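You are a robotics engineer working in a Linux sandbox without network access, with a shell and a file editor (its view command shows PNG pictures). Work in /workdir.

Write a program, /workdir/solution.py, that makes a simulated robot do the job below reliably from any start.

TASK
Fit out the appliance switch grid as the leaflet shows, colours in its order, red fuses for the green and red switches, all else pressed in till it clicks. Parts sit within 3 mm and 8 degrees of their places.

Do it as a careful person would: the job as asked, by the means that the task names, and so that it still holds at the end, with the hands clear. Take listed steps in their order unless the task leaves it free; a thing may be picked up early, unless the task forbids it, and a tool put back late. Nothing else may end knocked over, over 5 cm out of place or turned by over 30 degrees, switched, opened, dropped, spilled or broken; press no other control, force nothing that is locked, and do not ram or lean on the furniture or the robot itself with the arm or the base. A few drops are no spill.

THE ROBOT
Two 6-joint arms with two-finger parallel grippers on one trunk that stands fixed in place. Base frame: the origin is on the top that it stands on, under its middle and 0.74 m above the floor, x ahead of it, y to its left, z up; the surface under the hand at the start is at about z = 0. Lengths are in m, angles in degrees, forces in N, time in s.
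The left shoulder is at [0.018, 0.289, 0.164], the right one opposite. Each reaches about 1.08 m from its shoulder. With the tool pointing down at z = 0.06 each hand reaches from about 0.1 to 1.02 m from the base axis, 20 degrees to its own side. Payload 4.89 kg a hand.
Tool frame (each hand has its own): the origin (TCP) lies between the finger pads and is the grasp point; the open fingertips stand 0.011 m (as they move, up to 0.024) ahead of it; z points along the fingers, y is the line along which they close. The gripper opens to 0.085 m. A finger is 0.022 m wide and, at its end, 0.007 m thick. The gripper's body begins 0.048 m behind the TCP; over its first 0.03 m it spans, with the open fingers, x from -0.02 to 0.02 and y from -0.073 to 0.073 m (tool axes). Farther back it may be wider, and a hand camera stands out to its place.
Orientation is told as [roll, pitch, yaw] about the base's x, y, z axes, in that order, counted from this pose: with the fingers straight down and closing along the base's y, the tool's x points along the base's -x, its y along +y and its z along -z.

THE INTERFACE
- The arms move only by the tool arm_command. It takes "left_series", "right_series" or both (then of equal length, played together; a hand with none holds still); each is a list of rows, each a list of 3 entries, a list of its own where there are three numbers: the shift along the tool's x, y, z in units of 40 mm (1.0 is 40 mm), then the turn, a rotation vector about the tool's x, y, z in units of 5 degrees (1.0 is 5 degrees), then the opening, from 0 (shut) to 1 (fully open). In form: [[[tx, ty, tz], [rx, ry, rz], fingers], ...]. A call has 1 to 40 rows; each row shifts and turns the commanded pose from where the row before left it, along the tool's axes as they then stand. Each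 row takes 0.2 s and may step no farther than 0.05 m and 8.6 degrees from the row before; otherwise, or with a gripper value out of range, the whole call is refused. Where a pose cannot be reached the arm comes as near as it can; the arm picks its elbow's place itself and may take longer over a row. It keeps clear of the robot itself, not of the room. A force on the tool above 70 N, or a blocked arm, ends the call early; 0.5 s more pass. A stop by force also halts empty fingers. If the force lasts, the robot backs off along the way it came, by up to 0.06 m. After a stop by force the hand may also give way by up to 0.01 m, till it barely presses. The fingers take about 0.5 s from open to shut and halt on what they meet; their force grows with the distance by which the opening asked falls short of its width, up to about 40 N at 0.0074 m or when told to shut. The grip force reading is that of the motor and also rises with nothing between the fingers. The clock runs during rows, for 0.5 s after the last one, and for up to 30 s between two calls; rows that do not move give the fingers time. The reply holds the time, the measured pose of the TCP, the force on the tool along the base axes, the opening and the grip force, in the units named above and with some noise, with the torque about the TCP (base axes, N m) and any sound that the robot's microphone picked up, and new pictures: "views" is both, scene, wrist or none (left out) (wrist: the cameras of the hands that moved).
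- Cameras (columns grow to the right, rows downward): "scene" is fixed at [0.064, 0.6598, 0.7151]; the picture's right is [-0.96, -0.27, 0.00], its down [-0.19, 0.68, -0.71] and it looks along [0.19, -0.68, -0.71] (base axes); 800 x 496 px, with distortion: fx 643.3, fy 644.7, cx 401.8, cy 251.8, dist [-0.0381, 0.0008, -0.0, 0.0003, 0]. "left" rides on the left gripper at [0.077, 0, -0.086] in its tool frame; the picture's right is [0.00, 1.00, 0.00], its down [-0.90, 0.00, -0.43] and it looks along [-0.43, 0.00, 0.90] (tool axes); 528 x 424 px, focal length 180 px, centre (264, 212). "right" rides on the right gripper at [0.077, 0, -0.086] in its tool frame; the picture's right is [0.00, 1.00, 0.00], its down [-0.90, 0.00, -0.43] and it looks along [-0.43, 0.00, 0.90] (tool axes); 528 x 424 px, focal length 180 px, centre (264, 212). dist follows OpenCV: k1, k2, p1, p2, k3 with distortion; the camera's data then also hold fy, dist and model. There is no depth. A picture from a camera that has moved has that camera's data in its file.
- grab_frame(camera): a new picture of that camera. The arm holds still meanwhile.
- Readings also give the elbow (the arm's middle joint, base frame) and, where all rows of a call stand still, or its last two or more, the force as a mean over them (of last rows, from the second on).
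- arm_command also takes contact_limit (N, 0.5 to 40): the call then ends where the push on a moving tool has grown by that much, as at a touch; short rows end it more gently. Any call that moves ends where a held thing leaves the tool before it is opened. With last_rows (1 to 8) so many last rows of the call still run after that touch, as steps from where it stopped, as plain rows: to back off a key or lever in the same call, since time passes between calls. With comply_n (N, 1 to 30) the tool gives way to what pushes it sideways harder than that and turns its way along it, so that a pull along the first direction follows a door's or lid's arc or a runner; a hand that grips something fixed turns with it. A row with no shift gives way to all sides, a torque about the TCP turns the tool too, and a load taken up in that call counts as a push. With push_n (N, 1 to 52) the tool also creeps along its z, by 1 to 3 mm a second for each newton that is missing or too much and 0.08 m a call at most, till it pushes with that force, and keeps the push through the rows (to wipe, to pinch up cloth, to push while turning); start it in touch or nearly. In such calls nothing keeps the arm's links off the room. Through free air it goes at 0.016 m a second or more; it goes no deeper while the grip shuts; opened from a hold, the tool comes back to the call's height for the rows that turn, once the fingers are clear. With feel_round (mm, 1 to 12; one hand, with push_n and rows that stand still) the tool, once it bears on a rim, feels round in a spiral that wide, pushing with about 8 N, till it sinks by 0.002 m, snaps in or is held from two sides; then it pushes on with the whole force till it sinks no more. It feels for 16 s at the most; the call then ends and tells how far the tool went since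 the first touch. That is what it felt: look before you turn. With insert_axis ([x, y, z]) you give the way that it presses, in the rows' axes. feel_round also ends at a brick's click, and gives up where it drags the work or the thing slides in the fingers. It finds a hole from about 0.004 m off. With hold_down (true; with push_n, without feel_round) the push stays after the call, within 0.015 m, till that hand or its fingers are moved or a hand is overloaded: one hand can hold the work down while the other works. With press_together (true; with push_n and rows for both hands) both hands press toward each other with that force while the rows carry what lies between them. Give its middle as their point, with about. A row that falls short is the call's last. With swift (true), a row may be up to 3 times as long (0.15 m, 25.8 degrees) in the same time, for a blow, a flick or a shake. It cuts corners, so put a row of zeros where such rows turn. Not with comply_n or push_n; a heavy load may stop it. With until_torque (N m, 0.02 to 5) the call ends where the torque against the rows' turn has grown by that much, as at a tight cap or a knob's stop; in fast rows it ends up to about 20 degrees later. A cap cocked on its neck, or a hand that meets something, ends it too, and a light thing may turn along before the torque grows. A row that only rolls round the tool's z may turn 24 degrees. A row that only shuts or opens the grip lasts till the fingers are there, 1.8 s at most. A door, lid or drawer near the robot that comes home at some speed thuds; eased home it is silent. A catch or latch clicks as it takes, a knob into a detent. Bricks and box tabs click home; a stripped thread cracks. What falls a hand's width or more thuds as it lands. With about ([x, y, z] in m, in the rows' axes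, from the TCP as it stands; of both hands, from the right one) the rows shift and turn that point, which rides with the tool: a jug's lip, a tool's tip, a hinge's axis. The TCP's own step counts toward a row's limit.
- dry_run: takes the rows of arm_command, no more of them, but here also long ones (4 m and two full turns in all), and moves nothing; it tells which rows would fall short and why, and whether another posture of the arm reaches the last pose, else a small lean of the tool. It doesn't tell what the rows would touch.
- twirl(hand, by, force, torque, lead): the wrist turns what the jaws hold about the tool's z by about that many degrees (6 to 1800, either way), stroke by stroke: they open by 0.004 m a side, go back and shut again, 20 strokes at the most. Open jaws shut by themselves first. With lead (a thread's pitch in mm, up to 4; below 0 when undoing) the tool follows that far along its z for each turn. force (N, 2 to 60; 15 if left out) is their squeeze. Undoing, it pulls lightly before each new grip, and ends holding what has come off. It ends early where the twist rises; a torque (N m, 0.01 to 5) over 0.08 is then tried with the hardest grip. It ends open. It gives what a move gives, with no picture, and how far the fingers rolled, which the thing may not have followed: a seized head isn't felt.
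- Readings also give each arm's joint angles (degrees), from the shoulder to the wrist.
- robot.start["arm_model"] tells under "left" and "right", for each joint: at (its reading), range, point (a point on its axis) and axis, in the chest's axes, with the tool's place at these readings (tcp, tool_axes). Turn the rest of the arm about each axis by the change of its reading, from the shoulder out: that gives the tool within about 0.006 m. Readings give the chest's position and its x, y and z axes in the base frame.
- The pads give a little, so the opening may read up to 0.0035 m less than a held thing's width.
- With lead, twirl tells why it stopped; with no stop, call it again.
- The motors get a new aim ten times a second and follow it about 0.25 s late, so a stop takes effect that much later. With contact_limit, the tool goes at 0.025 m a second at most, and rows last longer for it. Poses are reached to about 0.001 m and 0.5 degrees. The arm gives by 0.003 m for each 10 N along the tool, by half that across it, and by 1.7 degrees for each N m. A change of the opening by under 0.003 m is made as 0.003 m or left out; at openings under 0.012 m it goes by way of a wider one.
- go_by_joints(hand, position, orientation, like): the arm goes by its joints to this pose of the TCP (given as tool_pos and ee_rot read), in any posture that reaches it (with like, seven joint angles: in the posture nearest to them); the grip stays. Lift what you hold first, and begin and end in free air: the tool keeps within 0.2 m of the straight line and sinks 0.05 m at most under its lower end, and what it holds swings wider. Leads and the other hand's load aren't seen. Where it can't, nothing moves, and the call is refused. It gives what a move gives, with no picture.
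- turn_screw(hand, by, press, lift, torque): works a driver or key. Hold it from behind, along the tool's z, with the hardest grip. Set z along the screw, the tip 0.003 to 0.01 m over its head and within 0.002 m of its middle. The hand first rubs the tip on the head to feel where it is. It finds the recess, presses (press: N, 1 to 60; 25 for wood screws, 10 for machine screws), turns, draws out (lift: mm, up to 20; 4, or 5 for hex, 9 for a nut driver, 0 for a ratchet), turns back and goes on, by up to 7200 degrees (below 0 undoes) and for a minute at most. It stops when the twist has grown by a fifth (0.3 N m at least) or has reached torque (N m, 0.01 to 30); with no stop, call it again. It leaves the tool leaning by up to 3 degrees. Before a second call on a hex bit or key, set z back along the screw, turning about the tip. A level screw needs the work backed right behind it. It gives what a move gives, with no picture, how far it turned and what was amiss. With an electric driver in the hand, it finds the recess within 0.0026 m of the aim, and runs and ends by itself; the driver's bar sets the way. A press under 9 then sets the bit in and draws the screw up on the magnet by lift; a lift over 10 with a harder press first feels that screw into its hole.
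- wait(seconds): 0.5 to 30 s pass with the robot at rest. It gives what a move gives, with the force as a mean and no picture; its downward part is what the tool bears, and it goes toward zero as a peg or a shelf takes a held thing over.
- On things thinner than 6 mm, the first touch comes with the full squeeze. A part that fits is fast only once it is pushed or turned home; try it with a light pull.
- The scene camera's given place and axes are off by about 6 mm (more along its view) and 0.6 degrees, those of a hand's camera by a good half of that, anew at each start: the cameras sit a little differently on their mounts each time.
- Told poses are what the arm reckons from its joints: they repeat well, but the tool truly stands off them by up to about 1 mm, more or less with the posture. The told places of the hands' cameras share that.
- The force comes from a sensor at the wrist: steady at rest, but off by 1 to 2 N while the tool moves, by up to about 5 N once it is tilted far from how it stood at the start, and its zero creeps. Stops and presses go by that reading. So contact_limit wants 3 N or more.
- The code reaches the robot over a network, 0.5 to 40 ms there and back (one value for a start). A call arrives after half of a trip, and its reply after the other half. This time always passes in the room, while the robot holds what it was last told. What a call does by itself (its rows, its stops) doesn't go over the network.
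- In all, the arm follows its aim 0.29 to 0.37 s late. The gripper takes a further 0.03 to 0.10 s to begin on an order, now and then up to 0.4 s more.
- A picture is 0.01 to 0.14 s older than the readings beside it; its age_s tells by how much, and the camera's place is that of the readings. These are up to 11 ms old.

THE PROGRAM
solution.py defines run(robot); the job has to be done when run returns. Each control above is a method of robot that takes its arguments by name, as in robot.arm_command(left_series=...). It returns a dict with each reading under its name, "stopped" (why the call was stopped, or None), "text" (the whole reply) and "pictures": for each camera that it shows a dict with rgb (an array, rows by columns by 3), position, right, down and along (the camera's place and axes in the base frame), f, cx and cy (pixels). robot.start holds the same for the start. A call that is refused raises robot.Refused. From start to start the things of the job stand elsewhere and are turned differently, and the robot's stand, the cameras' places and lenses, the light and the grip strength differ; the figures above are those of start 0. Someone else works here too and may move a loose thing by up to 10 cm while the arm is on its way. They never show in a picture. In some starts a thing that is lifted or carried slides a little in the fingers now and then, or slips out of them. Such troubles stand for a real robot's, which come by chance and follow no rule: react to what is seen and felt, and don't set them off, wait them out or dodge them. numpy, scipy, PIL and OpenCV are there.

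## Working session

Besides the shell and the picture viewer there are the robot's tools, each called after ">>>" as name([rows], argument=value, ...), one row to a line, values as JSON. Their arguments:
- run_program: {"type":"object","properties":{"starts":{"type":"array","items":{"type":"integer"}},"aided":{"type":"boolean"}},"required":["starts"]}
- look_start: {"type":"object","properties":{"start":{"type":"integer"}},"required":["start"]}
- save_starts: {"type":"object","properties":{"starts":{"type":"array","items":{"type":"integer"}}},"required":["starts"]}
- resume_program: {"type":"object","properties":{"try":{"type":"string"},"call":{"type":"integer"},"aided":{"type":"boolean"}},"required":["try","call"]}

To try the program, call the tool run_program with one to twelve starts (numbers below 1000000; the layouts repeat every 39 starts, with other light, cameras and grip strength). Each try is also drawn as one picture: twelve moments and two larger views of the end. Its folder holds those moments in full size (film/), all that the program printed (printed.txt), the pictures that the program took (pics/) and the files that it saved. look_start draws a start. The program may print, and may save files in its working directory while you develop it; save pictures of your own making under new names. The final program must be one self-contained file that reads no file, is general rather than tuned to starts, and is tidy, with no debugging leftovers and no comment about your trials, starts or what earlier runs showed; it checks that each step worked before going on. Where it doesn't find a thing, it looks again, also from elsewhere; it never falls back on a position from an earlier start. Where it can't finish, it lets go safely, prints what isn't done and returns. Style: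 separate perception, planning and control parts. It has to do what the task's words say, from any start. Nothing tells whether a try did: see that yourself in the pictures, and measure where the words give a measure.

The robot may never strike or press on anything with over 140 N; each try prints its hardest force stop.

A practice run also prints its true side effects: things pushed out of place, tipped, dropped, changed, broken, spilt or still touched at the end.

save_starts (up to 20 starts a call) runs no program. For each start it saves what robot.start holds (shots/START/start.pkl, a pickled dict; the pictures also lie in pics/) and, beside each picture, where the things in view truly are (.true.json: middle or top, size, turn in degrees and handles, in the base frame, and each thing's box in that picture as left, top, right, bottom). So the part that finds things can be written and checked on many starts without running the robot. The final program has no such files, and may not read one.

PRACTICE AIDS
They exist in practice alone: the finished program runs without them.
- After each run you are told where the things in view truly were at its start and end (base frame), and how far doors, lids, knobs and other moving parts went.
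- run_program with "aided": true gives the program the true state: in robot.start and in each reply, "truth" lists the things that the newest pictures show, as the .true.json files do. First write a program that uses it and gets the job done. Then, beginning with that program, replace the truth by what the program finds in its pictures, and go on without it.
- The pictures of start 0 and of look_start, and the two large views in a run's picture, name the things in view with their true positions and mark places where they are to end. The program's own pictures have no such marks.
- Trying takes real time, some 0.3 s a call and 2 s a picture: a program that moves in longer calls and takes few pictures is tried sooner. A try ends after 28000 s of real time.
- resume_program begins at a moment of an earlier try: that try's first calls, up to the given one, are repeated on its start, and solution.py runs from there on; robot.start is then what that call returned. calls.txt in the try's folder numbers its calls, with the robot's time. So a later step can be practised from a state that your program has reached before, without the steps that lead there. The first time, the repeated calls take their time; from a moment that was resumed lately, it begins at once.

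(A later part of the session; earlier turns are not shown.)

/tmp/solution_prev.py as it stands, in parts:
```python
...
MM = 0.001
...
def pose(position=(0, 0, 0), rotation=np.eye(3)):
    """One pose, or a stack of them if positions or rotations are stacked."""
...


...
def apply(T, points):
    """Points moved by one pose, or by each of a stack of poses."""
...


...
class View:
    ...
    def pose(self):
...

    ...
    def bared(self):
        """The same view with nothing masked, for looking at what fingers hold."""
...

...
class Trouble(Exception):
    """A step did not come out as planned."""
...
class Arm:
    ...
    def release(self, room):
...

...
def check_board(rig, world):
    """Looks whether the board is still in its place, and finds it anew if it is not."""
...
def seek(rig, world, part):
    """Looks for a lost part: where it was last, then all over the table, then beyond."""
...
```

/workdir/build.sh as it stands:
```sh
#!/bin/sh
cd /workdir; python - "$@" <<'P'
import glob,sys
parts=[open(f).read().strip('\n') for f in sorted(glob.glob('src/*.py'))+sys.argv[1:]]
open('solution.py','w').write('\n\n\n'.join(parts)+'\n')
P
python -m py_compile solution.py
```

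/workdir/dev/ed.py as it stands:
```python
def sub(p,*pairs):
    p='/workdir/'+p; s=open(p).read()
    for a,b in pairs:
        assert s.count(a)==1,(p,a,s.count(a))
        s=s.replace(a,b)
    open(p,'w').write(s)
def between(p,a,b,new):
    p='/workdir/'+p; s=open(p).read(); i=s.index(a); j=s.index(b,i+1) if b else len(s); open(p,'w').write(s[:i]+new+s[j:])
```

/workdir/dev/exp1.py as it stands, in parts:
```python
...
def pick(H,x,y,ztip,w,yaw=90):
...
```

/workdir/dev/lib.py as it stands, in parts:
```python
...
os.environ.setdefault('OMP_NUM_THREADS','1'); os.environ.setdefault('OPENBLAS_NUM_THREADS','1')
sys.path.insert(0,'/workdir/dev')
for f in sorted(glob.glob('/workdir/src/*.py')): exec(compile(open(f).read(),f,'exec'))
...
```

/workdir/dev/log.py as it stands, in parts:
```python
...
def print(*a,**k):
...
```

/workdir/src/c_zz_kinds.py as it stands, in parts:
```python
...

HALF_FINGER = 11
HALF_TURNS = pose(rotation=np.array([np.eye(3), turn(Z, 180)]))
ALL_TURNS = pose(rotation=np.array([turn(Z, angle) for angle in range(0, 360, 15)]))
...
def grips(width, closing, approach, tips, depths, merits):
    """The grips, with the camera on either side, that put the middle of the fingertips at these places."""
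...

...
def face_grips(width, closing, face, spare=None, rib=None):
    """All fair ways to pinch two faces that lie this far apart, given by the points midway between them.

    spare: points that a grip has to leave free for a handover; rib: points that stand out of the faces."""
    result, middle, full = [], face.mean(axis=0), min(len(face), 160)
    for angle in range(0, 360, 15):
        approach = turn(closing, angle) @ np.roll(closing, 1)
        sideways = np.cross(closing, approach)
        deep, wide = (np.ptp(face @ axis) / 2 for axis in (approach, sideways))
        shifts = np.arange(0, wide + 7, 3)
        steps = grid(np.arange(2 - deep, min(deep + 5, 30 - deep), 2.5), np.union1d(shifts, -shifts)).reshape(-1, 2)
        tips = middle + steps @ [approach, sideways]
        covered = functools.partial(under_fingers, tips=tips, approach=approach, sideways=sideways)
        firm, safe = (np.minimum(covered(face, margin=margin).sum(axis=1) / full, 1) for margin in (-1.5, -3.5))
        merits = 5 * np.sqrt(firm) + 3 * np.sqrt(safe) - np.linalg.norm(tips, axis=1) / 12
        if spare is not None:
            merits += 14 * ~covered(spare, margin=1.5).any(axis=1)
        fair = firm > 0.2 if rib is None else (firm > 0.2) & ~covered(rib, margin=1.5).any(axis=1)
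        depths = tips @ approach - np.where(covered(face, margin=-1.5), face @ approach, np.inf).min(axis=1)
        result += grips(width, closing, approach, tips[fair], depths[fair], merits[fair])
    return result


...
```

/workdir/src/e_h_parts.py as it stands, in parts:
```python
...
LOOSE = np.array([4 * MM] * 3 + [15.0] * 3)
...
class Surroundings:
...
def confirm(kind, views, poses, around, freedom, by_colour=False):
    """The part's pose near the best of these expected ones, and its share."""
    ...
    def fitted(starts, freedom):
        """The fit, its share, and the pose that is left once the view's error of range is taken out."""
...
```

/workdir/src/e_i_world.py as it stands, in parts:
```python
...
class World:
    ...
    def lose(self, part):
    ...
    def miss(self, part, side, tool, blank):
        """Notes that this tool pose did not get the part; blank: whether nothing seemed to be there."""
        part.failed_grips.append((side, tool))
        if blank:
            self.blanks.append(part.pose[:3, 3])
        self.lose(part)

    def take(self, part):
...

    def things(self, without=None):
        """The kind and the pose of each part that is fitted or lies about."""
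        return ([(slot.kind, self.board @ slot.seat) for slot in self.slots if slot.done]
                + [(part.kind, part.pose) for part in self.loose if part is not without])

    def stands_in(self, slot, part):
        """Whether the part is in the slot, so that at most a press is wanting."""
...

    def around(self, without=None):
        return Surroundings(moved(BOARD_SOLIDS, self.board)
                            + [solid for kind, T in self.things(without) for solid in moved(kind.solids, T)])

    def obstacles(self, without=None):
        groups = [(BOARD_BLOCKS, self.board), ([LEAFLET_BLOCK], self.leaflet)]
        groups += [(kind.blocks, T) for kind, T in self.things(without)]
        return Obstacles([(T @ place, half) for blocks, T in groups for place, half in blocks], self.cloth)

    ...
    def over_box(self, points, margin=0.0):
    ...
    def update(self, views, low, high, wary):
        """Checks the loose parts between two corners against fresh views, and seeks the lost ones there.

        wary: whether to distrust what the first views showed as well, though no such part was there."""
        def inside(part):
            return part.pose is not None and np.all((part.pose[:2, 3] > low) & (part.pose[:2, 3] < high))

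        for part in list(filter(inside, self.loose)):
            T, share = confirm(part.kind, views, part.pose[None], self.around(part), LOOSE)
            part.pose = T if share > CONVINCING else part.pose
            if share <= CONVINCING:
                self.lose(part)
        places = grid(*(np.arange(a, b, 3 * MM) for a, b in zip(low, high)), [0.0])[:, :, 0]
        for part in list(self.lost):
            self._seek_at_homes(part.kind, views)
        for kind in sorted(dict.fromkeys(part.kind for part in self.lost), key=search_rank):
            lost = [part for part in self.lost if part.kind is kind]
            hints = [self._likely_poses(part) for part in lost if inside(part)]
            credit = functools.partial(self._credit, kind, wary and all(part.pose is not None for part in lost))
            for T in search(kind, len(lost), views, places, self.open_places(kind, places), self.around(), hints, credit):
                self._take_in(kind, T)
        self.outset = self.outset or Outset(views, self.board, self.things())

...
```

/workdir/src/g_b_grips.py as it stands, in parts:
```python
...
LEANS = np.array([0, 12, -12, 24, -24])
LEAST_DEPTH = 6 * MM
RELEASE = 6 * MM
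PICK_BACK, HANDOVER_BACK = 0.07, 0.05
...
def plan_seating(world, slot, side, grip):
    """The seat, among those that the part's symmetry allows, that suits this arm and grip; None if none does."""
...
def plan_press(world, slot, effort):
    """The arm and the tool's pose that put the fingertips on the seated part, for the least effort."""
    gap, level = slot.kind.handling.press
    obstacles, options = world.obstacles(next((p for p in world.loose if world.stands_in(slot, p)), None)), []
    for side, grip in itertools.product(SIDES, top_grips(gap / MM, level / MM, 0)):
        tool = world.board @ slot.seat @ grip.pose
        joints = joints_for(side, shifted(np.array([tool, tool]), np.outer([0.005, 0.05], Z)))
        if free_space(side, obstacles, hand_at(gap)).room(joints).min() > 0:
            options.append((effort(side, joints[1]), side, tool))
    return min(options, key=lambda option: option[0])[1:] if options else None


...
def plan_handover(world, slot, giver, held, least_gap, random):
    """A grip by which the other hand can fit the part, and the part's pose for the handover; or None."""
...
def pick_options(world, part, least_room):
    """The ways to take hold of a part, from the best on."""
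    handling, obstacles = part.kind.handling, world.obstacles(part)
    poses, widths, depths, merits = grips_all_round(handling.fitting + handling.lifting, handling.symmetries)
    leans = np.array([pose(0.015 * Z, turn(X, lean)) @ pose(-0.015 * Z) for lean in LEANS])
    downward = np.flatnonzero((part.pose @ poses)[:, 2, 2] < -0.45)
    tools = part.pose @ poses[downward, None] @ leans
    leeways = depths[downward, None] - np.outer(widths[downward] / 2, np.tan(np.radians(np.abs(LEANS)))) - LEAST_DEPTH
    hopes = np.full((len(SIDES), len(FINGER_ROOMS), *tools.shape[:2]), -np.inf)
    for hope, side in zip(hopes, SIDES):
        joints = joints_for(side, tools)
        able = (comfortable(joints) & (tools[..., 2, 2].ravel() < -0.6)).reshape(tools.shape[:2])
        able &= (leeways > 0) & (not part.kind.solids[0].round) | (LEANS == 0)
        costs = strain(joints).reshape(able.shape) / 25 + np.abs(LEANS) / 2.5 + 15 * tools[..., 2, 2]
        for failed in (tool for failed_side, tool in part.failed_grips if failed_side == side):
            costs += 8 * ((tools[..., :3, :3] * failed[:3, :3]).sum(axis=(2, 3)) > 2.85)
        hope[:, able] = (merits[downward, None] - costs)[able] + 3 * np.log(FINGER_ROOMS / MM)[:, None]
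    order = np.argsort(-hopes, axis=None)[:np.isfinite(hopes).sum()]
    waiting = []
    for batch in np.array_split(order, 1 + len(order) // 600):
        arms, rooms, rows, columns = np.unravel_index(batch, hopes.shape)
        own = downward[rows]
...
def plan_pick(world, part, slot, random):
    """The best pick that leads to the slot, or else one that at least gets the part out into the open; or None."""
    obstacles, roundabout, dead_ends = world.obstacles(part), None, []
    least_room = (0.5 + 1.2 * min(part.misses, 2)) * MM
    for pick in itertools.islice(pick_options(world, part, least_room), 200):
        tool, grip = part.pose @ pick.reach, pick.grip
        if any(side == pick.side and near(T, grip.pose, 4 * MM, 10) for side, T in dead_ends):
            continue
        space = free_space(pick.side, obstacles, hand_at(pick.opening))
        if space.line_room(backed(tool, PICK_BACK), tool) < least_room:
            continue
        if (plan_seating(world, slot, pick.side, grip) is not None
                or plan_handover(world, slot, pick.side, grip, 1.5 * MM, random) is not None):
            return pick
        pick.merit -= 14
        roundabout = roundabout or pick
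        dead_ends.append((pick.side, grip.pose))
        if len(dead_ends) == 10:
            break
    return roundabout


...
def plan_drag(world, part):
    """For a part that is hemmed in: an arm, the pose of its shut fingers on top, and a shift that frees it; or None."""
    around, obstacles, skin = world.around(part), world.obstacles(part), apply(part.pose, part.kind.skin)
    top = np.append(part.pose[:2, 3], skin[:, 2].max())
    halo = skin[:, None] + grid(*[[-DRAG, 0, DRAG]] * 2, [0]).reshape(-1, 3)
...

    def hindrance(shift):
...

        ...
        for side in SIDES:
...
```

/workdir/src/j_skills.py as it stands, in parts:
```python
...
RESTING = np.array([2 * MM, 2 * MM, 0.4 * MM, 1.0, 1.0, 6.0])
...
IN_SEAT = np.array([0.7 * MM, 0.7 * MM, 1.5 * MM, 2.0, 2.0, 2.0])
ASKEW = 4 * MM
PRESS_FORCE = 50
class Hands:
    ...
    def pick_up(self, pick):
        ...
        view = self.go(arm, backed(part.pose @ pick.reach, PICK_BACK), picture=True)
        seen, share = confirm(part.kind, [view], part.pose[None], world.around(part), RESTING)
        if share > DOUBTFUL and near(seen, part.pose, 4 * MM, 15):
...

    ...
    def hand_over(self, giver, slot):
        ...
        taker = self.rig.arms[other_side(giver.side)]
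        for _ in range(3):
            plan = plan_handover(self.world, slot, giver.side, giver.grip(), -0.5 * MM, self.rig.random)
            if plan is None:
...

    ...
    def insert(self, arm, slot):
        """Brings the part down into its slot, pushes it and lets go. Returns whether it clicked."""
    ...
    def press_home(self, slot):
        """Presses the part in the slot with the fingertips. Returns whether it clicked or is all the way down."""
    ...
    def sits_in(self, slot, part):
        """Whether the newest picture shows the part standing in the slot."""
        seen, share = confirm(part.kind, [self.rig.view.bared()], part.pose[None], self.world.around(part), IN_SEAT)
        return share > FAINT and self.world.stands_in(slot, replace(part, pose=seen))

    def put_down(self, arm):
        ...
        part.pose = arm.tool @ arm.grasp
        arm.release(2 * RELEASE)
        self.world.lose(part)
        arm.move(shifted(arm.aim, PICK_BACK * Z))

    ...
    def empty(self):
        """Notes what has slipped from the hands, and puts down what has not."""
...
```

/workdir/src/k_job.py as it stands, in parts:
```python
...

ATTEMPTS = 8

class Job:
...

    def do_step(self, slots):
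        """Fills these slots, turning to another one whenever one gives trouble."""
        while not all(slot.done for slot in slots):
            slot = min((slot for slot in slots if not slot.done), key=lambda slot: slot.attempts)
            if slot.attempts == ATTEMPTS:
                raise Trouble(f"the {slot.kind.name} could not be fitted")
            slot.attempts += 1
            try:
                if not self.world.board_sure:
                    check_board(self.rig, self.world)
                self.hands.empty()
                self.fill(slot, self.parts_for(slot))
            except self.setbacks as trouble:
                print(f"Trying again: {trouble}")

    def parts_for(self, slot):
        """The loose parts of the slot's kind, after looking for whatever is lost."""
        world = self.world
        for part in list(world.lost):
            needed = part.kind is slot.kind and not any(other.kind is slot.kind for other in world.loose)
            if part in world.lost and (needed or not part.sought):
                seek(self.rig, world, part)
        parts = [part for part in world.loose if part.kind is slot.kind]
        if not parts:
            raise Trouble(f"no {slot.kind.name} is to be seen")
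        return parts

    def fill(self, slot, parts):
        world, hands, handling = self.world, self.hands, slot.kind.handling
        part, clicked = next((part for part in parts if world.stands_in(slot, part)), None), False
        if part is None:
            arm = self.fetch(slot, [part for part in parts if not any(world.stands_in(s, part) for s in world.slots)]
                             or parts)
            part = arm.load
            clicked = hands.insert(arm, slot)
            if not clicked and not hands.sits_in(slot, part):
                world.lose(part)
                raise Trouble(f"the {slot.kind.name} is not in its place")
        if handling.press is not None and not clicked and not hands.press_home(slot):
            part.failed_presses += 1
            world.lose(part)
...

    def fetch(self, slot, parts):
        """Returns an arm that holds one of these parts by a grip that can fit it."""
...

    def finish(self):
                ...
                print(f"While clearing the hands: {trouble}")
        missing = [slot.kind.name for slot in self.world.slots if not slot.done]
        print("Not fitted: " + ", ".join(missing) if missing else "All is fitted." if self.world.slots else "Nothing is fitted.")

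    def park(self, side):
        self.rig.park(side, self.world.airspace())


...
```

```bash
cd /workdir && cat > /tmp/e2.py <<'E'
import sys; sys.path.insert(0,'/workdir/dev')
from ed import *
sub('src/c_zz_kinds.py',('HALF_FINGER = 11\n','HALF_FINGER, LEAST_DEPTH = 11, 6\n'),
('''        result += grips(width, closing, approach, tips[fair], depths[fair], merits[fair])''',
'''        merits -= 1.5 * np.maximum(LEAST_DEPTH - depths, 0)
        result += grips(width, closing, approach, tips[fair], depths[fair], merits[fair])'''))
sub('src/g_b_grips.py',('LEAST_DEPTH = 6 * MM\n',''),
('''    leeways = depths[downward, None] - np.outer(widths[downward] / 2, np.tan(np.radians(np.abs(LEANS)))) - LEAST_DEPTH
''','''    leeways = (depths[downward, None] - LEAST_DEPTH * MM
               - np.outer(widths[downward] / 2, np.tan(np.radians(np.abs(LEANS)))))
'''),
('np.abs(LEANS) / 2.5','np.abs(LEANS) / 1.8'),
('''    obstacles, roundabout, dead_ends = world.obstacles(part), None, []
''','''    rest = world.without(part)
    obstacles, roundabout, dead_ends = rest.obstacles(), None, []
'''),
('''        if (plan_seating(world, slot, pick.side, grip) is not None
                or plan_handover(world, slot,''','''        if (plan_seating(rest, slot, pick.side, grip) is not None
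                or plan_handover(rest, slot,'''),
('world.obstacles(next((p for p in world.loose if world.stands_in(slot, p)), None)), []','world.without(world.part_in(slot)).obstacles(), []'),
('part.kind.handling, world.obstacles(part)','part.kind.handling, world.without(part).obstacles()'),
('''    around, obstacles, skin = world.around(part), world.obstacles(part), apply(part.pose, part.kind.skin)
''','''    rest, skin = world.without(part), apply(part.pose, part.kind.skin)
    around, obstacles = rest.around(), rest.obstacles()
'''))
sub('src/e_i_world.py',
('''    def things(self, without=None):''','''    def without(self, part):
        """The world as it would be with this part taken away."""
        world = copy.copy(self)
        world.take(part)
        return world

    def things(self):'''),
('for part in self.loose if part is not without])','for part in self.loose])'),
('''    def around(self, without=None):''','''    def part_in(self, slot):
        return next((part for part in self.loose if self.stands_in(slot, part)), None)

    def strays(self):
        """The loose parts that lie on the box, in the way of others."""
        return [part for part in self.loose if not any(self.stands_in(slot, part) for slot in self.slots)
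                and self.over_box(apply(part.pose, part.kind.skin), -4 * MM).any()]

    def around(self):'''),
('for kind, T in self.things(without) for solid','for kind, T in self.things() for solid'),
('def obstacles(self, without=None):','def obstacles(self):'),
('for kind, T in self.things(without)]','for kind, T in self.things()]'),
('self.around(part), LOOSE)','self.without(part).around(), LOOSE)'))
sub('src/j_skills.py',('ASKEW = 4 * MM','ASKEW = 6 * MM'),
('world.around(part), RESTING)','world.without(part).around(), RESTING)'),
('''        seen, share = confirm(part.kind, [self.rig.view.bared()], part.pose[None], self.world.around(part), IN_SEAT)
''','''        around = self.world.without(part).around()
        seen, share = confirm(part.kind, [self.rig.view.bared()], part.pose[None], around, IN_SEAT)
'''),
('''        arm.release(2 * RELEASE)
        self.world.lose(part)
''','''        arm.release(2 * RELEASE)
        self.world.miss(part, arm.side, arm.tool, blank=False)
'''))
sub('src/e_i_world.py',('"""Notes that this tool pose did not get the part; blank','"""Notes that this tool pose did not serve for the part; blank'))
between('src/k_job.py','    def do_step(','    def fetch(','''    def do_step(self, slots):
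        """Fills these slots, turning to another one whenever one gives trouble."""
        setbacks = 0
        while not all(slot.done for slot in slots):
            try:
                self.take_stock()
                self.fill(min((slot for slot in slots if not slot.done), key=self.rank))
            except self.setbacks as trouble:
                setbacks += 1
                if setbacks == PATIENCE:
                    raise
                print(f"Trying again: {trouble}")

    def take_stock(self):
        """Makes sure of the board, empties the hands and looks for the parts that are newly lost."""
        world = self.world
        if not world.board_sure:
            check_board(self.rig, world)
        self.hands.empty()
        for part in world.slots:
            unsought = [part for part in world.lost if not part.sought]
            if unsought:
                seek(self.rig, world, unsought[0])

    def rank(self, slot):
        """Slots are tried in turn, but first those whose part lies on the box."""
        return slot.attempts - 2.5 * any(part.kind is slot.kind for part in self.world.strays())

    def parts_for(self, slot):
        """The parts that come into question for a slot."""
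        world = self.world
        if not any(part.kind is slot.kind for part in world.loose):
            seek(self.rig, world, next(part for part in world.lost if part.kind is slot.kind))
        parts = [part for part in world.loose if part.kind is slot.kind]
        if not parts:
            raise Trouble(f"no {slot.kind.name} is to be seen")
        strays = [part for part in parts if part in world.strays() and slot.attempts % 3]
        return strays or [part for part in parts if part not in map(world.part_in, world.slots)] or parts

    def fill(self, slot):
        world, hands, handling = self.world, self.hands, slot.kind.handling
        slot.attempts += 1
        parts = self.parts_for(slot)
        part, clicked = world.part_in(slot), False
        if part is None:
            arm = self.fetch(slot, parts)
            part = arm.load
            clicked = hands.insert(arm, slot)
            if not clicked and not hands.sits_in(slot, part):
                world.lose(part)
                raise Trouble(f"the {slot.kind.name} is not in its place")
        if handling.press is not None and not clicked and not hands.press_home(slot):
            part.failed_presses += 1
            world.lose(part)
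            raise Trouble(f"the {slot.kind.name} does not click in")
        world.take(part)
        slot.done = True

''')
sub('src/k_job.py',('ATTEMPTS = 8','PATIENCE = 16'),('''        for part in world.slots:
            unsought''','''        for _ in range(3):
            unsought'''))
E
python /tmp/e2.py && grep -n 'around(part\|obstacles(part\|things(' src/*.py dev/log.py; cat src/k_job.py | sed -n 20,80p
```

```text
src/e_i_world.py:66:    def things(self):
src/e_i_world.py:90:                            + [solid for kind, T in self.things() for solid in moved(kind.solids, T)])
src/e_i_world.py:94:        groups += [(kind.blocks, T) for kind, T in self.things()]
src/e_i_world.py:176:        self.outset = self.outset or Outset(views, self.board, self.things())
src/e_i_world.py:189:        if at_a_part(self.things(), kind.half.min()):
        self.world.update(views, *self.world.region(), wary=False)
        return steps

    def do_step(self, slots):
        """Fills these slots, turning to another one whenever one gives trouble."""
        setbacks = 0
        while not all(slot.done for slot in slots):
            try:
                self.take_stock()
                self.fill(min((slot for slot in slots if not slot.done), key=self.rank))
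            except self.setbacks as trouble:
                setbacks += 1
                if setbacks == PATIENCE:
                    raise
                print(f"Trying again: {trouble}")

    def take_stock(self):
        """Makes sure of the board, empties the hands and looks for the parts that are newly lost."""
        world = self.world
        if not world.board_sure:
            check_board(self.rig, world)
        self.hands.empty()
        for _ in range(3):
            unsought = [part for part in world.lost if not part.sought]
            if unsought:
                seek(self.rig, world, unsought[0])

    def rank(self, slot):
        """Slots are tried in turn, but first those whose part lies on the box."""
        return slot.attempts - 2.5 * any(part.kind is slot.kind for part in self.world.strays())

    def parts_for(self, slot):
        """The parts that come into question for a slot."""
        world = self.world
        if not any(part.kind is slot.kind for part in world.loose):
            seek(self.rig, world, next(part for part in world.lost if part.kind is slot.kind))
        parts = [part for part in world.loose if part.kind is slot.kind]
        if not parts:
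            raise Trouble(f"no {slot.kind.name} is to be seen")
        strays = [part for part in parts if part in world.strays() and slot.attempts % 3]
        return strays or [part for part in parts if part not in map(world.part_in, world.slots)] or parts

    def fill(self, slot):
        world, hands, handling = self.world, self.hands, slot.kind.handling
        slot.attempts += 1
        parts = self.parts_for(slot)
        part, clicked = world.part_in(slot), False
        if part is None:
            arm = self.fetch(slot, parts)
            part = arm.load
            clicked = hands.insert(arm, slot)
            if not clicked and not hands.sits_in(slot, part):
                world.lose(part)
                raise Trouble(f"the {slot.kind.name} is not in its place")
        if handling.press is not None and not clicked and not hands.press_home(slot):
            part.failed_presses += 1
            world.lose(part)
            raise Trouble(f"the {slot.kind.name} does not click in")
        world.take(part)
        slot.done = True
```

```bash
cd /workdir && cat > /tmp/e3.py <<'E'
import sys; sys.path.insert(0,'/workdir/dev')
from ed import *
sub('src/k_job.py',('PATIENCE = 16','PATIENCE = 24'),
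('''        if not any(part.kind is slot.kind for part in world.loose):
            seek(self.rig, world, next(part for part in world.lost if part.kind is slot.kind))
        parts = [part for part in world.loose if part.kind is slot.kind]
        if not parts:
''','''        parts = [part for part in world.loose if part.kind is slot.kind]
        if not parts:
            for part in world.lost:
                part.sought &= part.kind is not slot.kind
'''),
('''        missing = [slot.kind.name for slot in self.world.slots if not slot.done]
        print("Not fitted: " + ", ".join(missing) if missing else "All is fitted." if self.world.slots else "Nothing is fitted.")
''','''        missing = [slot.kind.name for slot in self.world.slots if not slot.done]
        if len(missing) == len(self.world.slots):
            print("Nothing is fitted.")
        else:
            print("Not fitted: " + ", ".join(missing) if missing else "All is fitted.")
'''))
E
python /tmp/e3.py && ./build.sh dev/log.py && cat dev/t20.py && cd dev && (timeout 550 python t20.py 79 99 > /tmp/a.txt 2>&1 & timeout 550 python t20.py 104 115 > /tmp/b.txt 2>&1; wait); cut -c1-220 /tmp/a.txt /tmp/b.txt | head -70
```

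```text
from t10 import *
def sim(s,verbose=False):
    W,V,order=make_world(s); rnd=np.random.default_rng(0); out=[]; T0=time.time()
    for slot in W.slots:
        parts=[p for p in W.loose if p.kind is slot.kind]
        if not parts: out.append('-'); slot.done=True; continue
        part=parts[0]; t=time.time()
        r=plan_pick(W,part,slot,rnd)
        if r is None: out.append('NOPICK:'+slot.kind.name); W.loose.remove(part); slot.done=True; continue
        side,grip=r.side,r.grip; tool=part.pose@r.reach; room=pick_rooms(W.obstacles(part),side,tool[None],grip.width,r.opening)[0]; W.loose.remove(part); txt=f'{side[0]}{room*1000:.0f}'
        tilt=np.degrees(np.arccos(-tool[2,2])); lean=difference(r.reach,grip.pose)[1]
        txt+=f'm{r.merit:.0f}'+(f't{tilt:.0f}' if tilt>8 else '')+(f'L{lean:.0f}' if lean>1 else '')
        if plan_seating(W,slot,side,grip) is None:
            h=plan_handover(W,slot,side,grip,1.5*MM,rnd)
            txt+=('X' if plan_put_down(W,side,np.vstack([placed(inverse(grip.pose),part.kind.balls),hand_at(grip.width)])) is not None else 'XX') if h is None else f'>{hands_apart(grip,[h[0]])[0]*1000:.0f}'
        dt=time.time()-t
        if r.merit<44 or dt>3 or 'X' in txt or verbose: out.append(f'{slot.kind.name.split()[-1][:3]}:{txt}({dt:.0f}s)')
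        slot.done=True
    print(s,' '.join(out),f'{time.time()-T0:.0f}s',flush=True)
if __name__=='__main__':
    for s in sys.argv[1:]: sim(int(s))
Traceback (most recent call last):
  File "/workdir/dev/t20.py", line 21, in <module>
    for s in sys.argv[1:]: sim(int(s))
                           ~~~^^^^^^^^
  File "/workdir/dev/t20.py", line 10, in sim
    side,grip=r.side,r.grip; tool=part.pose@r.reach; room=pick_rooms(W.obstacles(part),side,tool[None],grip.width,r.opening)[0]; W.loose.remove(part); txt=f'{side[0]}{room*1000:.0f}'
                                                                     ~~~~~~~~~~~^^^^^^
TypeError: World.obstacles() takes 1 positional argument but 2 were given
Traceback (most recent call last):
  File "/workdir/dev/t20.py", line 21, in <module>
    for s in sys.argv[1:]: sim(int(s))
                           ~~~^^^^^^^^
  File "/workdir/dev/t20.py", line 10, in sim
    side,grip=r.side,r.grip; tool=part.pose@r.reach; room=pick_rooms(W.obstacles(part),side,tool[None],grip.width,r.opening)[0]; W.loose.remove(part); txt=f'{side[0]}{room*1000:.0f}'
                                                                     ~~~~~~~~~~~^^^^^^
TypeError: World.obstacles() takes 1 positional argument but 2 were given
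```

```bash
cd /workdir/dev && sed -i 's/W.obstacles(part)/W.without(part).obstacles()/; s/txt+=f.m{r.merit:.0f}./txt+=f"m{r.merit:.0f}d{(r.leeway*1000+6):.0f}"/' t20.py && (timeout 550 python t20.py 79 99 92 > /tmp/a.txt 2>&1 & timeout 550 python t20.py 104 115 78 > /tmp/b.txt 2>&1; wait); cut -c1-420 /tmp/a.txt /tmp/b.txt | head -30
```

```text
/workdir/dev/t20.py:11: RuntimeWarning: invalid value encountered in arccos
  tilt=np.degrees(np.arccos(-tool[2,2])); lean=difference(r.reach,grip.pose)[1]
79 swi:r1m24d11t11>7(3s) swi:r7m38d17>7(1s) swi:r6m36d18t11>7(2s) swi:r5m37d17t18>7(1s) hol:r7m38d17>7(1s) hol:l6m38d17>7(1s) cap:r5m23d12t15(3s) NOPICK:name strip 27s
99 swi:l5m35d11t12>7(1s) swi:r5m35d11t12>7(1s) swi:r5m38d17>7(1s) swi:r6m38d17>7(1s) hol:r7m38d17>7(1s) hol:l4m37d12>7(1s) hol:r6m39d17>7(1s) cap:r10m37d7>3(2s) str:l4m34d7>8(1s) 20s
92 swi:r5m34d10>7(2s) hol:l6m34d8t20>7(1s) hol:l6m39d17>7(1s) hol:l5m36d17>7(1s) hol:l7m39d17>7(1s) 22s
/workdir/dev/t20.py:11: RuntimeWarning: invalid value encountered in arccos
  tilt=np.degrees(np.arccos(-tool[2,2])); lean=difference(r.reach,grip.pose)[1]
104 swi:r5m35d11t12>7(1s) swi:l5m36d13t12>7(1s) swi:r7m38d17>7(1s) hol:r7m38d17>7(1s) hol:r7m39d17>7(1s) hol:l5m39d20t19>7(1s) cap:l10m36d7>3(2s) cap:r5m24d12(2s) str:l4m31d7>12(2s) 21s
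115 swi:l6m39d17>7(1s) swi:l6m38d17>7(1s) hol:l7m38d17>7(1s) hol:r7m38d17>7(1s) hol:l6m39d17>7(1s) cap:r10m38d7>3(2s) str:r5m35d7>8(1s) 20s
78 swi:r4m38d20>7(1s) swi:l5m36d10>7(1s) swi:r7m38d17>7(1s) hol:l4m38d20>7(1s) hol:r6m37d18t13>7(1s) hol:r7m37d17t20>7(1s) hol:r6m39d17>7(1s) str:l4m26d10>31(2s) 22s
```

>>> run_program(starts=[157,174,189,179,187,182])

```text
start 157: the program ran to its end; ended at 1161 s after 577 calls; force stops 0; side effects: none; picture: runs/023_start157/film.png
truly, at the start (base frame, m): blue fridge switch middle [0.174, 0.104, 0.013], turned -84.0 degrees; fuse holder middle [0.325, 0.135, 0.031], turned -90.0 degrees; fuse cap middle [0.189, -0.114, 0.009], turned 170.0 degrees; green hood switch middle [0.269, 0.137, 0.025], turned -141.0 degrees; fuse holder middle [0.325, 0.181, 0.031], turned -90.0 degrees; fuse cap middle [0.477, -0.043, 0.009], turned -72.0 degrees; yellow washer switch middle [0.235, 0.313, 0.02], turned 87.0 degrees; fuse holder middle [0.153, 0.234, 0.012], turned 143.0 degrees; fuse cap middle [0.27, -0.201, 0.021], turned 126.0 degrees; red hob switch middle [0.178, 0.169, 0.018], turned 176.0 degrees; fuse holder middle [0.319, 0.297, 0.024], turned -153.0 degrees; fuse cap middle [0.333, -0.194, 0.021], turned 122.0 degrees; cover plate middle [0.41, 0.21, 0.024], turned -90.0 degrees; cover plate middle [0.41, -0.19, 0.024], turned -90.0 degrees; name strip middle [0.477, 0.141, 0.007], turned -87.0 degrees; switch grid leaflet middle [0.616, 0.013, 0.133], turned -93.0 degrees
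truly, at the end (base frame, m): blue fridge switch middle [0.244, 0.05, 0.046], turned -90.0 degrees; fuse holder middle [0.34, 0.049, 0.043], turned -90.0 degrees; fuse cap middle [0.34, -0.035, 0.071], turned 77.0 degrees; green hood switch middle [0.244, 0.022, 0.046], turned -90.0 degrees; fuse holder middle [0.34, 0.021, 0.043], turned -90.0 degrees; fuse cap middle [0.34, 0.049, 0.071], turned 17.0 degrees; yellow washer switch middle [0.244, -0.006, 0.046], turned -90.0 degrees; fuse holder middle [0.34, -0.035, 0.043], turned -90.0 degrees; fuse cap middle [0.34, -0.007, 0.071], turned -148.0 degrees; red hob switch middle [0.244, -0.034, 0.046], turned -90.0 degrees; fuse holder middle [0.34, -0.007, 0.043], turned 90.0 degrees; fuse cap middle [0.34, 0.021, 0.071], turned -172.0 degrees; cover plate middle [0.34, 0.007, 0.056], turned -90.0 degrees; cover plate middle [0.244, 0.008, 0.056], turned -90.0 degrees; name strip middle [0.292, 0.008, 0.056], turned -90.0 degrees
All is fitted.

start 174: the program ran to its end; ended at 1043 s after 550 calls; force stops 0; side effects: none; picture: runs/023_start174/film.png
truly, at the start (base frame, m): brown fuse middle [0.24, -0.107, 0.025], turned -90.0 degrees; red fuse middle [0.24, -0.065, 0.025], turned -90.0 degrees; brown fuse middle [0.24, -0.149, 0.025], turned -90.0 degrees; red fuse middle [0.24, -0.191, 0.025], turned -90.0 degrees; blue fridge switch middle [0.48, 0.052, 0.017], turned 3.0 degrees; fuse holder middle [0.311, 0.17, 0.024], turned -49.0 degrees; fuse cap middle [0.189, 0.042, 0.009], turned 93.0 degrees; green hood switch middle [0.169, 0.293, 0.013], turned 37.0 degrees; fuse holder middle [0.166, 0.161, 0.012], turned -109.0 degrees; fuse cap middle [0.269, -0.051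, 0.021], turned -157.0 degrees; yellow washer switch middle [0.227, 0.332, 0.025], turned 128.0 degrees; fuse holder middle [0.332, -0.05, 0.024], turned 43.0 degrees; fuse cap middle [0.284, -0.153, 0.021], turned -154.0 degrees; red hob switch middle [0.244, 0.26, 0.025], turned -157.0 degrees; fuse holder middle [0.305, 0.337, 0.024], turned -68.0 degrees; fuse cap middle [0.214, -0.174, 0.021], turned 115.0 degrees
truly, at the end (base frame, m): blue fridge switch middle [0.243, 0.101, 0.046], turned -90.0 degrees; fuse holder middle [0.338, 0.045, 0.043], turned 90.0 degrees; fuse cap middle [0.338, 0.045, 0.071], turned -174.0 degrees; green hood switch middle [0.243, 0.073, 0.046], turned -90.0 degrees; fuse holder middle [0.339, 0.073, 0.043], turned -90.0 degrees; fuse cap middle [0.339, 0.073, 0.071], turned -81.0 degrees; yellow washer switch middle [0.242, 0.045, 0.046], turned -90.0 degrees; fuse holder middle [0.338, 0.017, 0.043], turned -90.0 degrees; fuse cap middle [0.339, 0.101, 0.071], turned 170.0 degrees; red hob switch middle [0.242, 0.017, 0.046], turned -90.0 degrees; fuse holder middle [0.339, 0.101, 0.043], turned 89.0 degrees; fuse cap middle [0.338, 0.017, 0.071], turned -166.0 degrees; cover plate middle [0.339, 0.059, 0.056], turned -90.0 degrees; cover plate middle [0.243, 0.059, 0.056], turned -90.0 degrees; name strip middle [0.291, 0.059, 0.056], turned -90.0 degrees
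All is fitted.

start 189: the program ran to its end; ended at 1080 s after 564 calls; force stops 0; side effects: none; picture: runs/023_start189/film.png
truly, at the start (base frame, m): brown fuse middle [0.24, -0.157, 0.025], turned -90.0 degrees; red fuse middle [0.24, -0.115, 0.025], turned -90.0 degrees; brown fuse middle [0.24, -0.199, 0.025], turned -90.0 degrees; red fuse middle [0.24, -0.241, 0.025], turned -90.0 degrees; blue fridge switch middle [0.332, 0.233, 0.025], turned -139.0 degrees; fuse holder middle [0.18, 0.151, 0.018], turned -163.0 degrees; fuse cap middle [0.18, 0.059, 0.009], turned 174.0 degrees; green hood switch middle [0.486, 0.069, 0.013], turned -165.0 degrees; fuse holder middle [0.482, 0.244, 0.016], turned 6.0 degrees; fuse cap middle [0.285, -0.146, 0.021], turned 110.0 degrees; yellow washer switch middle [0.253, 0.312, 0.02], turned 84.0 degrees; fuse holder middle [0.171, 0.238, 0.012], turned -28.0 degrees; fuse cap middle [0.276, -0.204, 0.021], turned -70.0 degrees; red hob switch middle [0.255, 0.169, 0.025], turned -51.0 degrees; fuse holder middle [0.184, 0.307, 0.017], turned 161.0 degrees; fuse cap middle [0.315, -0.253, 0.021], turned -90.0 degrees
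truly, at the end (base frame, m): blue fridge switch middle [0.243, 0.052, 0.046], turned -90.0 degrees; fuse holder middle [0.339, 0.024, 0.043], turned -90.0 degrees; fuse cap middle [0.339, -0.032, 0.071], turned -108.0 degrees; green hood switch middle [0.243, 0.024, 0.046], turned 90.0 degrees; fuse holder middle [0.339, 0.052, 0.043], turned 90.0 degrees; fuse cap middle [0.339, 0.052, 0.071], turned 85.0 degrees; yellow washer switch middle [0.243, -0.004, 0.046], turned 90.0 degrees; fuse holder middle [0.339, -0.032, 0.043], turned -90.0 degrees; fuse cap middle [0.339, 0.024, 0.071], turned -142.0 degrees; red hob switch middle [0.243, -0.032, 0.046], turned 90.0 degrees; fuse holder middle [0.339, -0.004, 0.043], turned -90.0 degrees; fuse cap middle [0.339, -0.004, 0.071], turned -8.0 degrees; cover plate middle [0.339, 0.01, 0.056], turned -90.0 degrees; cover plate middle [0.243, 0.01, 0.056], turned -90.0 degrees; name strip middle [0.291, 0.01, 0.056], turned -90.0 degrees
All is fitted.

start 179: the program ran to its end; ended at 1146 s after 594 calls; force stops 0; side effects: none; picture: runs/023_start179/film.png
truly, at the start (base frame, m): blue fridge switch middle [0.24, 0.162, 0.025], turned 143.0 degrees; fuse holder middle [0.341, 0.178, 0.024], turned 5.0 degrees; fuse cap middle [0.393, -0.016, 0.021], turned 87.0 degrees; green hood switch middle [0.146, 0.039, 0.013], turned -137.0 degrees; fuse holder middle [0.174, 0.169, 0.012], turned -39.0 degrees; fuse cap middle [0.188, -0.015, 0.009], turned -83.0 degrees; yellow washer switch middle [0.183, 0.289, 0.019], turned 179.0 degrees; fuse holder middle [0.151, 0.124, 0.012], turned 89.0 degrees; fuse cap middle [0.201, -0.237, 0.021], turned 25.0 degrees; red hob switch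 middle [0.166, -0.086, 0.013], turned 21.0 degrees; fuse holder middle [0.325, 0.273, 0.031], turned -90.0 degrees; fuse cap middle [0.352, -0.185, 0.021], turned -124.0 degrees; cover plate middle [0.41, 0.21, 0.024], turned -90.0 degrees; cover plate middle [0.41, -0.19, 0.024], turned -90.0 degrees; name strip middle [0.457, -0.044, 0.019], turned 68.0 degrees; switch grid leaflet middle [0.632, -0.032, 0.133], turned -94.0 degrees
truly, at the end (base frame, m): blue fridge switch middle [0.243, 0.051, 0.046], turned -90.0 degrees; fuse holder middle [0.339, 0.023, 0.043], turned 90.0 degrees; fuse cap middle [0.339, -0.005, 0.071], turned 6.0 degrees; green hood switch middle [0.243, 0.023, 0.046], turned -90.0 degrees; fuse holder middle [0.339, -0.033, 0.043], turned -90.0 degrees; fuse cap middle [0.339, -0.033, 0.071], turned 3.0 degrees; yellow washer switch middle [0.243, -0.005, 0.046], turned -90.0 degrees; fuse holder middle [0.339, -0.005, 0.043], turned -90.0 degrees; fuse cap middle [0.339, 0.023, 0.071], turned -52.0 degrees; red hob switch middle [0.243, -0.033, 0.046], turned -90.0 degrees; fuse holder middle [0.339, 0.051, 0.043], turned -90.0 degrees; fuse cap middle [0.339, 0.051, 0.071], turned -46.0 degrees; cover plate middle [0.339, 0.009, 0.056], turned -90.0 degrees; cover plate middle [0.243, 0.009, 0.056], turned -90.0 degrees; name strip middle [0.291, 0.009, 0.056], turned -90.0 degrees
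All is fitted.

start 187: the program ran to its end; ended at 1185 s after 610 calls; force stops 0; side effects: none; picture: runs/023_start187/film.png
truly, at the start (base frame, m): blue fridge switch middle [0.315, 0.177, 0.025], turned 86.0 degrees; fuse holder middle [0.455, 0.074, 0.024], turned 61.0 degrees; fuse cap middle [0.167, -0.152, 0.009], turned -118.0 degrees; green hood switch middle [0.156, 0.019, 0.013], turned 74.0 degrees; fuse holder middle [0.335, 0.223, 0.024], turned -70.0 degrees; fuse cap middle [0.405, 0.088, 0.021], turned -100.0 degrees; yellow washer switch middle [0.245, 0.273, 0.034], turned -90.0 degrees; fuse holder middle [0.167, 0.236, 0.012], turned 120.0 degrees; fuse cap middle [0.19, -0.217, 0.008], turned 85.0 degrees; red hob switch middle [0.178, 0.136, 0.013], turned 0.0 degrees; fuse holder middle [0.344, 0.313, 0.018], turned 90.0 degrees; fuse cap middle [0.28, -0.213, 0.021], turned 89.0 degrees; cover plate middle [0.41, 0.21, 0.024], turned -90.0 degrees; cover plate middle [0.41, -0.19, 0.024], turned -90.0 degrees; name strip middle [0.443, -0.048, 0.019], turned -171.0 degrees; switch grid leaflet middle [0.645, 0.026, 0.133], turned -85.0 degrees
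truly, at the end (base frame, m): blue fridge switch middle [0.243, 0.052, 0.046], turned -90.0 degrees; fuse holder middle [0.339, 0.052, 0.043], turned -90.0 degrees; fuse cap middle [0.339, -0.004, 0.071], turned -138.0 degrees; green hood switch middle [0.243, 0.024, 0.046], turned -90.0 degrees; fuse holder middle [0.339, 0.024, 0.043], turned 90.0 degrees; fuse cap middle [0.339, 0.052, 0.071], turned -158.0 degrees; yellow washer switch middle [0.243, -0.004, 0.046], turned -90.0 degrees; fuse holder middle [0.339, -0.004, 0.043], turned -90.0 degrees; fuse cap middle [0.339, -0.032, 0.071], turned -43.0 degrees; red hob switch middle [0.243, -0.032, 0.046], turned -90.0 degrees; fuse holder middle [0.339, -0.032, 0.043], turned 90.0 degrees; fuse cap middle [0.339, 0.024, 0.071], turned 24.0 degrees; cover plate middle [0.339, 0.01, 0.056], turned -90.0 degrees; cover plate middle [0.243, 0.01, 0.056], turned -90.0 degrees; name strip middle [0.291, 0.01, 0.056], turned -90.0 degrees
All is fitted.

start 182: the program ran to its end; ended at 1597 s after 793 calls; force stops 0; side effects: none; picture: runs/023_start182/film.png
truly, at the start (base frame, m): brown fuse middle [0.24, -0.157, 0.025], turned -90.0 degrees; red fuse middle [0.24, -0.115, 0.025], turned -90.0 degrees; brown fuse middle [0.24, -0.199, 0.025], turned -90.0 degrees; red fuse middle [0.24, -0.241, 0.025], turned -90.0 degrees; blue fridge switch middle [0.174, 0.194, 0.013], turned 13.0 degrees; fuse holder middle [0.155, 0.124, 0.012], turned -105.0 degrees; fuse cap middle [0.385, -0.091, 0.021], turned -120.0 degrees; green hood switch middle [0.165, 0.028, 0.013], turned 70.0 degrees; fuse holder middle [0.345, 0.139, 0.024], turned -106.0 degrees; yellow washer switch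 middle [0.245, 0.273, 0.034], turned -90.0 degrees; fuse holder middle [0.478, 0.222, 0.018], turned 0.0 degrees; fuse cap middle [0.315, -0.207, 0.021], turned -90.0 degrees; red hob switch middle [0.28, 0.174, 0.025], turned 34.0 degrees; fuse holder middle [0.325, 0.273, 0.031], turned -90.0 degrees; fuse cap middle [0.166, -0.181, 0.009], turned -179.0 degrees; cover plate middle [0.41, 0.21, 0.024], turned -90.0 degrees
truly, at the end (base frame, m): blue fridge switch middle [0.242, 0.052, 0.046], turned -90.0 degrees; fuse holder middle [0.337, -0.032, 0.043], turned -90.0 degrees; fuse cap middle [0.337, -0.032, 0.071], turned -169.0 degrees; green hood switch middle [0.242, 0.024, 0.046], turned 89.0 degrees; fuse holder middle [0.338, -0.004, 0.043], turned -91.0 degrees; fuse cap middle [0.338, -0.004, 0.071], turned 178.0 degrees; yellow washer switch middle [0.242, -0.004, 0.046], turned -90.0 degrees; fuse holder middle [0.338, 0.024, 0.043], turned 90.0 degrees; fuse cap middle [0.338, 0.052, 0.071], turned -12.0 degrees; red hob switch middle [0.241, -0.032, 0.046], turned -91.0 degrees; fuse holder middle [0.338, 0.052, 0.043], turned -90.0 degrees; fuse cap middle [0.338, 0.024, 0.071], turned -68.0 degrees; cover plate middle [0.338, 0.01, 0.056], turned -91.0 degrees; cover plate middle [0.242, 0.01, 0.056], turned -90.0 degrees; name strip middle [0.29, 0.01, 0.056], turned -90.0 degrees
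All is fitted.
```

```bash
cd /workdir && cat > dev/tr.sh <<'E'
#!/bin/sh
# troubles of a run: tr.sh NNN
for d in /workdir/runs/$1_start*; do echo "== ${d##*/}"; grep -n '!!\|Traceback\|logger' $d/log.txt | grep -v 'All is fitted' | sed 's/!! Trying again: //' | cut -c1-130; done
E
chmod +x dev/tr.sh; dev/tr.sh 023; grep -h 'pressed' runs/02[23]*/log.txt | awk '{print $NF}' | sort | uniq -c; grep -h -A0 'feel_round' runs/02[23]*/log.txt | cut -c1-150 | head
```

```text
== 023_start157
305:[514 1032s 1583r p148] the name strip had to be drawn into the open
== 023_start174
== 023_start179
6:[102 208s 395r p44] the fingers did not get the blue switch
== 023_start182
208:[389 738s 1177r p116] the fingers did not get the red fuse
292:[530 1086s 1697r p159] the fuse cap is not where it was
== 023_start187
289:[507 982s 1509r p150] the other hand cannot take the fuse cap
== 023_start189
     24 True
[655 1345s 1758r p201]   push 10 {'feel_round': 3} went -1.0 -2.4 -11.5 0.1 -0.4 -0.0 F -1 -0 1 z 91.3 91.3
--
[361 691s 981r p107]   push 10 {'feel_round': 3} went 0.0 0.4 -10.0 -0.2 -0.2 -0.6 F -0 0 2 z 76.0 76.0
--
[402 763s 1080r p118]   push 10 {'feel_round': 3} went 0.1 0.3 -11.3 -0.5 0.4 -0.0 F -0 -0 1 z 92.1 92.1
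--
[419 792s 1119r p123]   push 10 {'feel_round': 3} went 0.4 0.1 -11.3 -0.4 -0.3 0.4 F -0 -0 1 z 91.6 91.6
--
[356 676s 943r p106]   push 10 {'feel_round': 3} went 0.8 1.2 -9.6 0.1 0.3 0.4 F -0 -0 1 z 75.7 75.7
--
```

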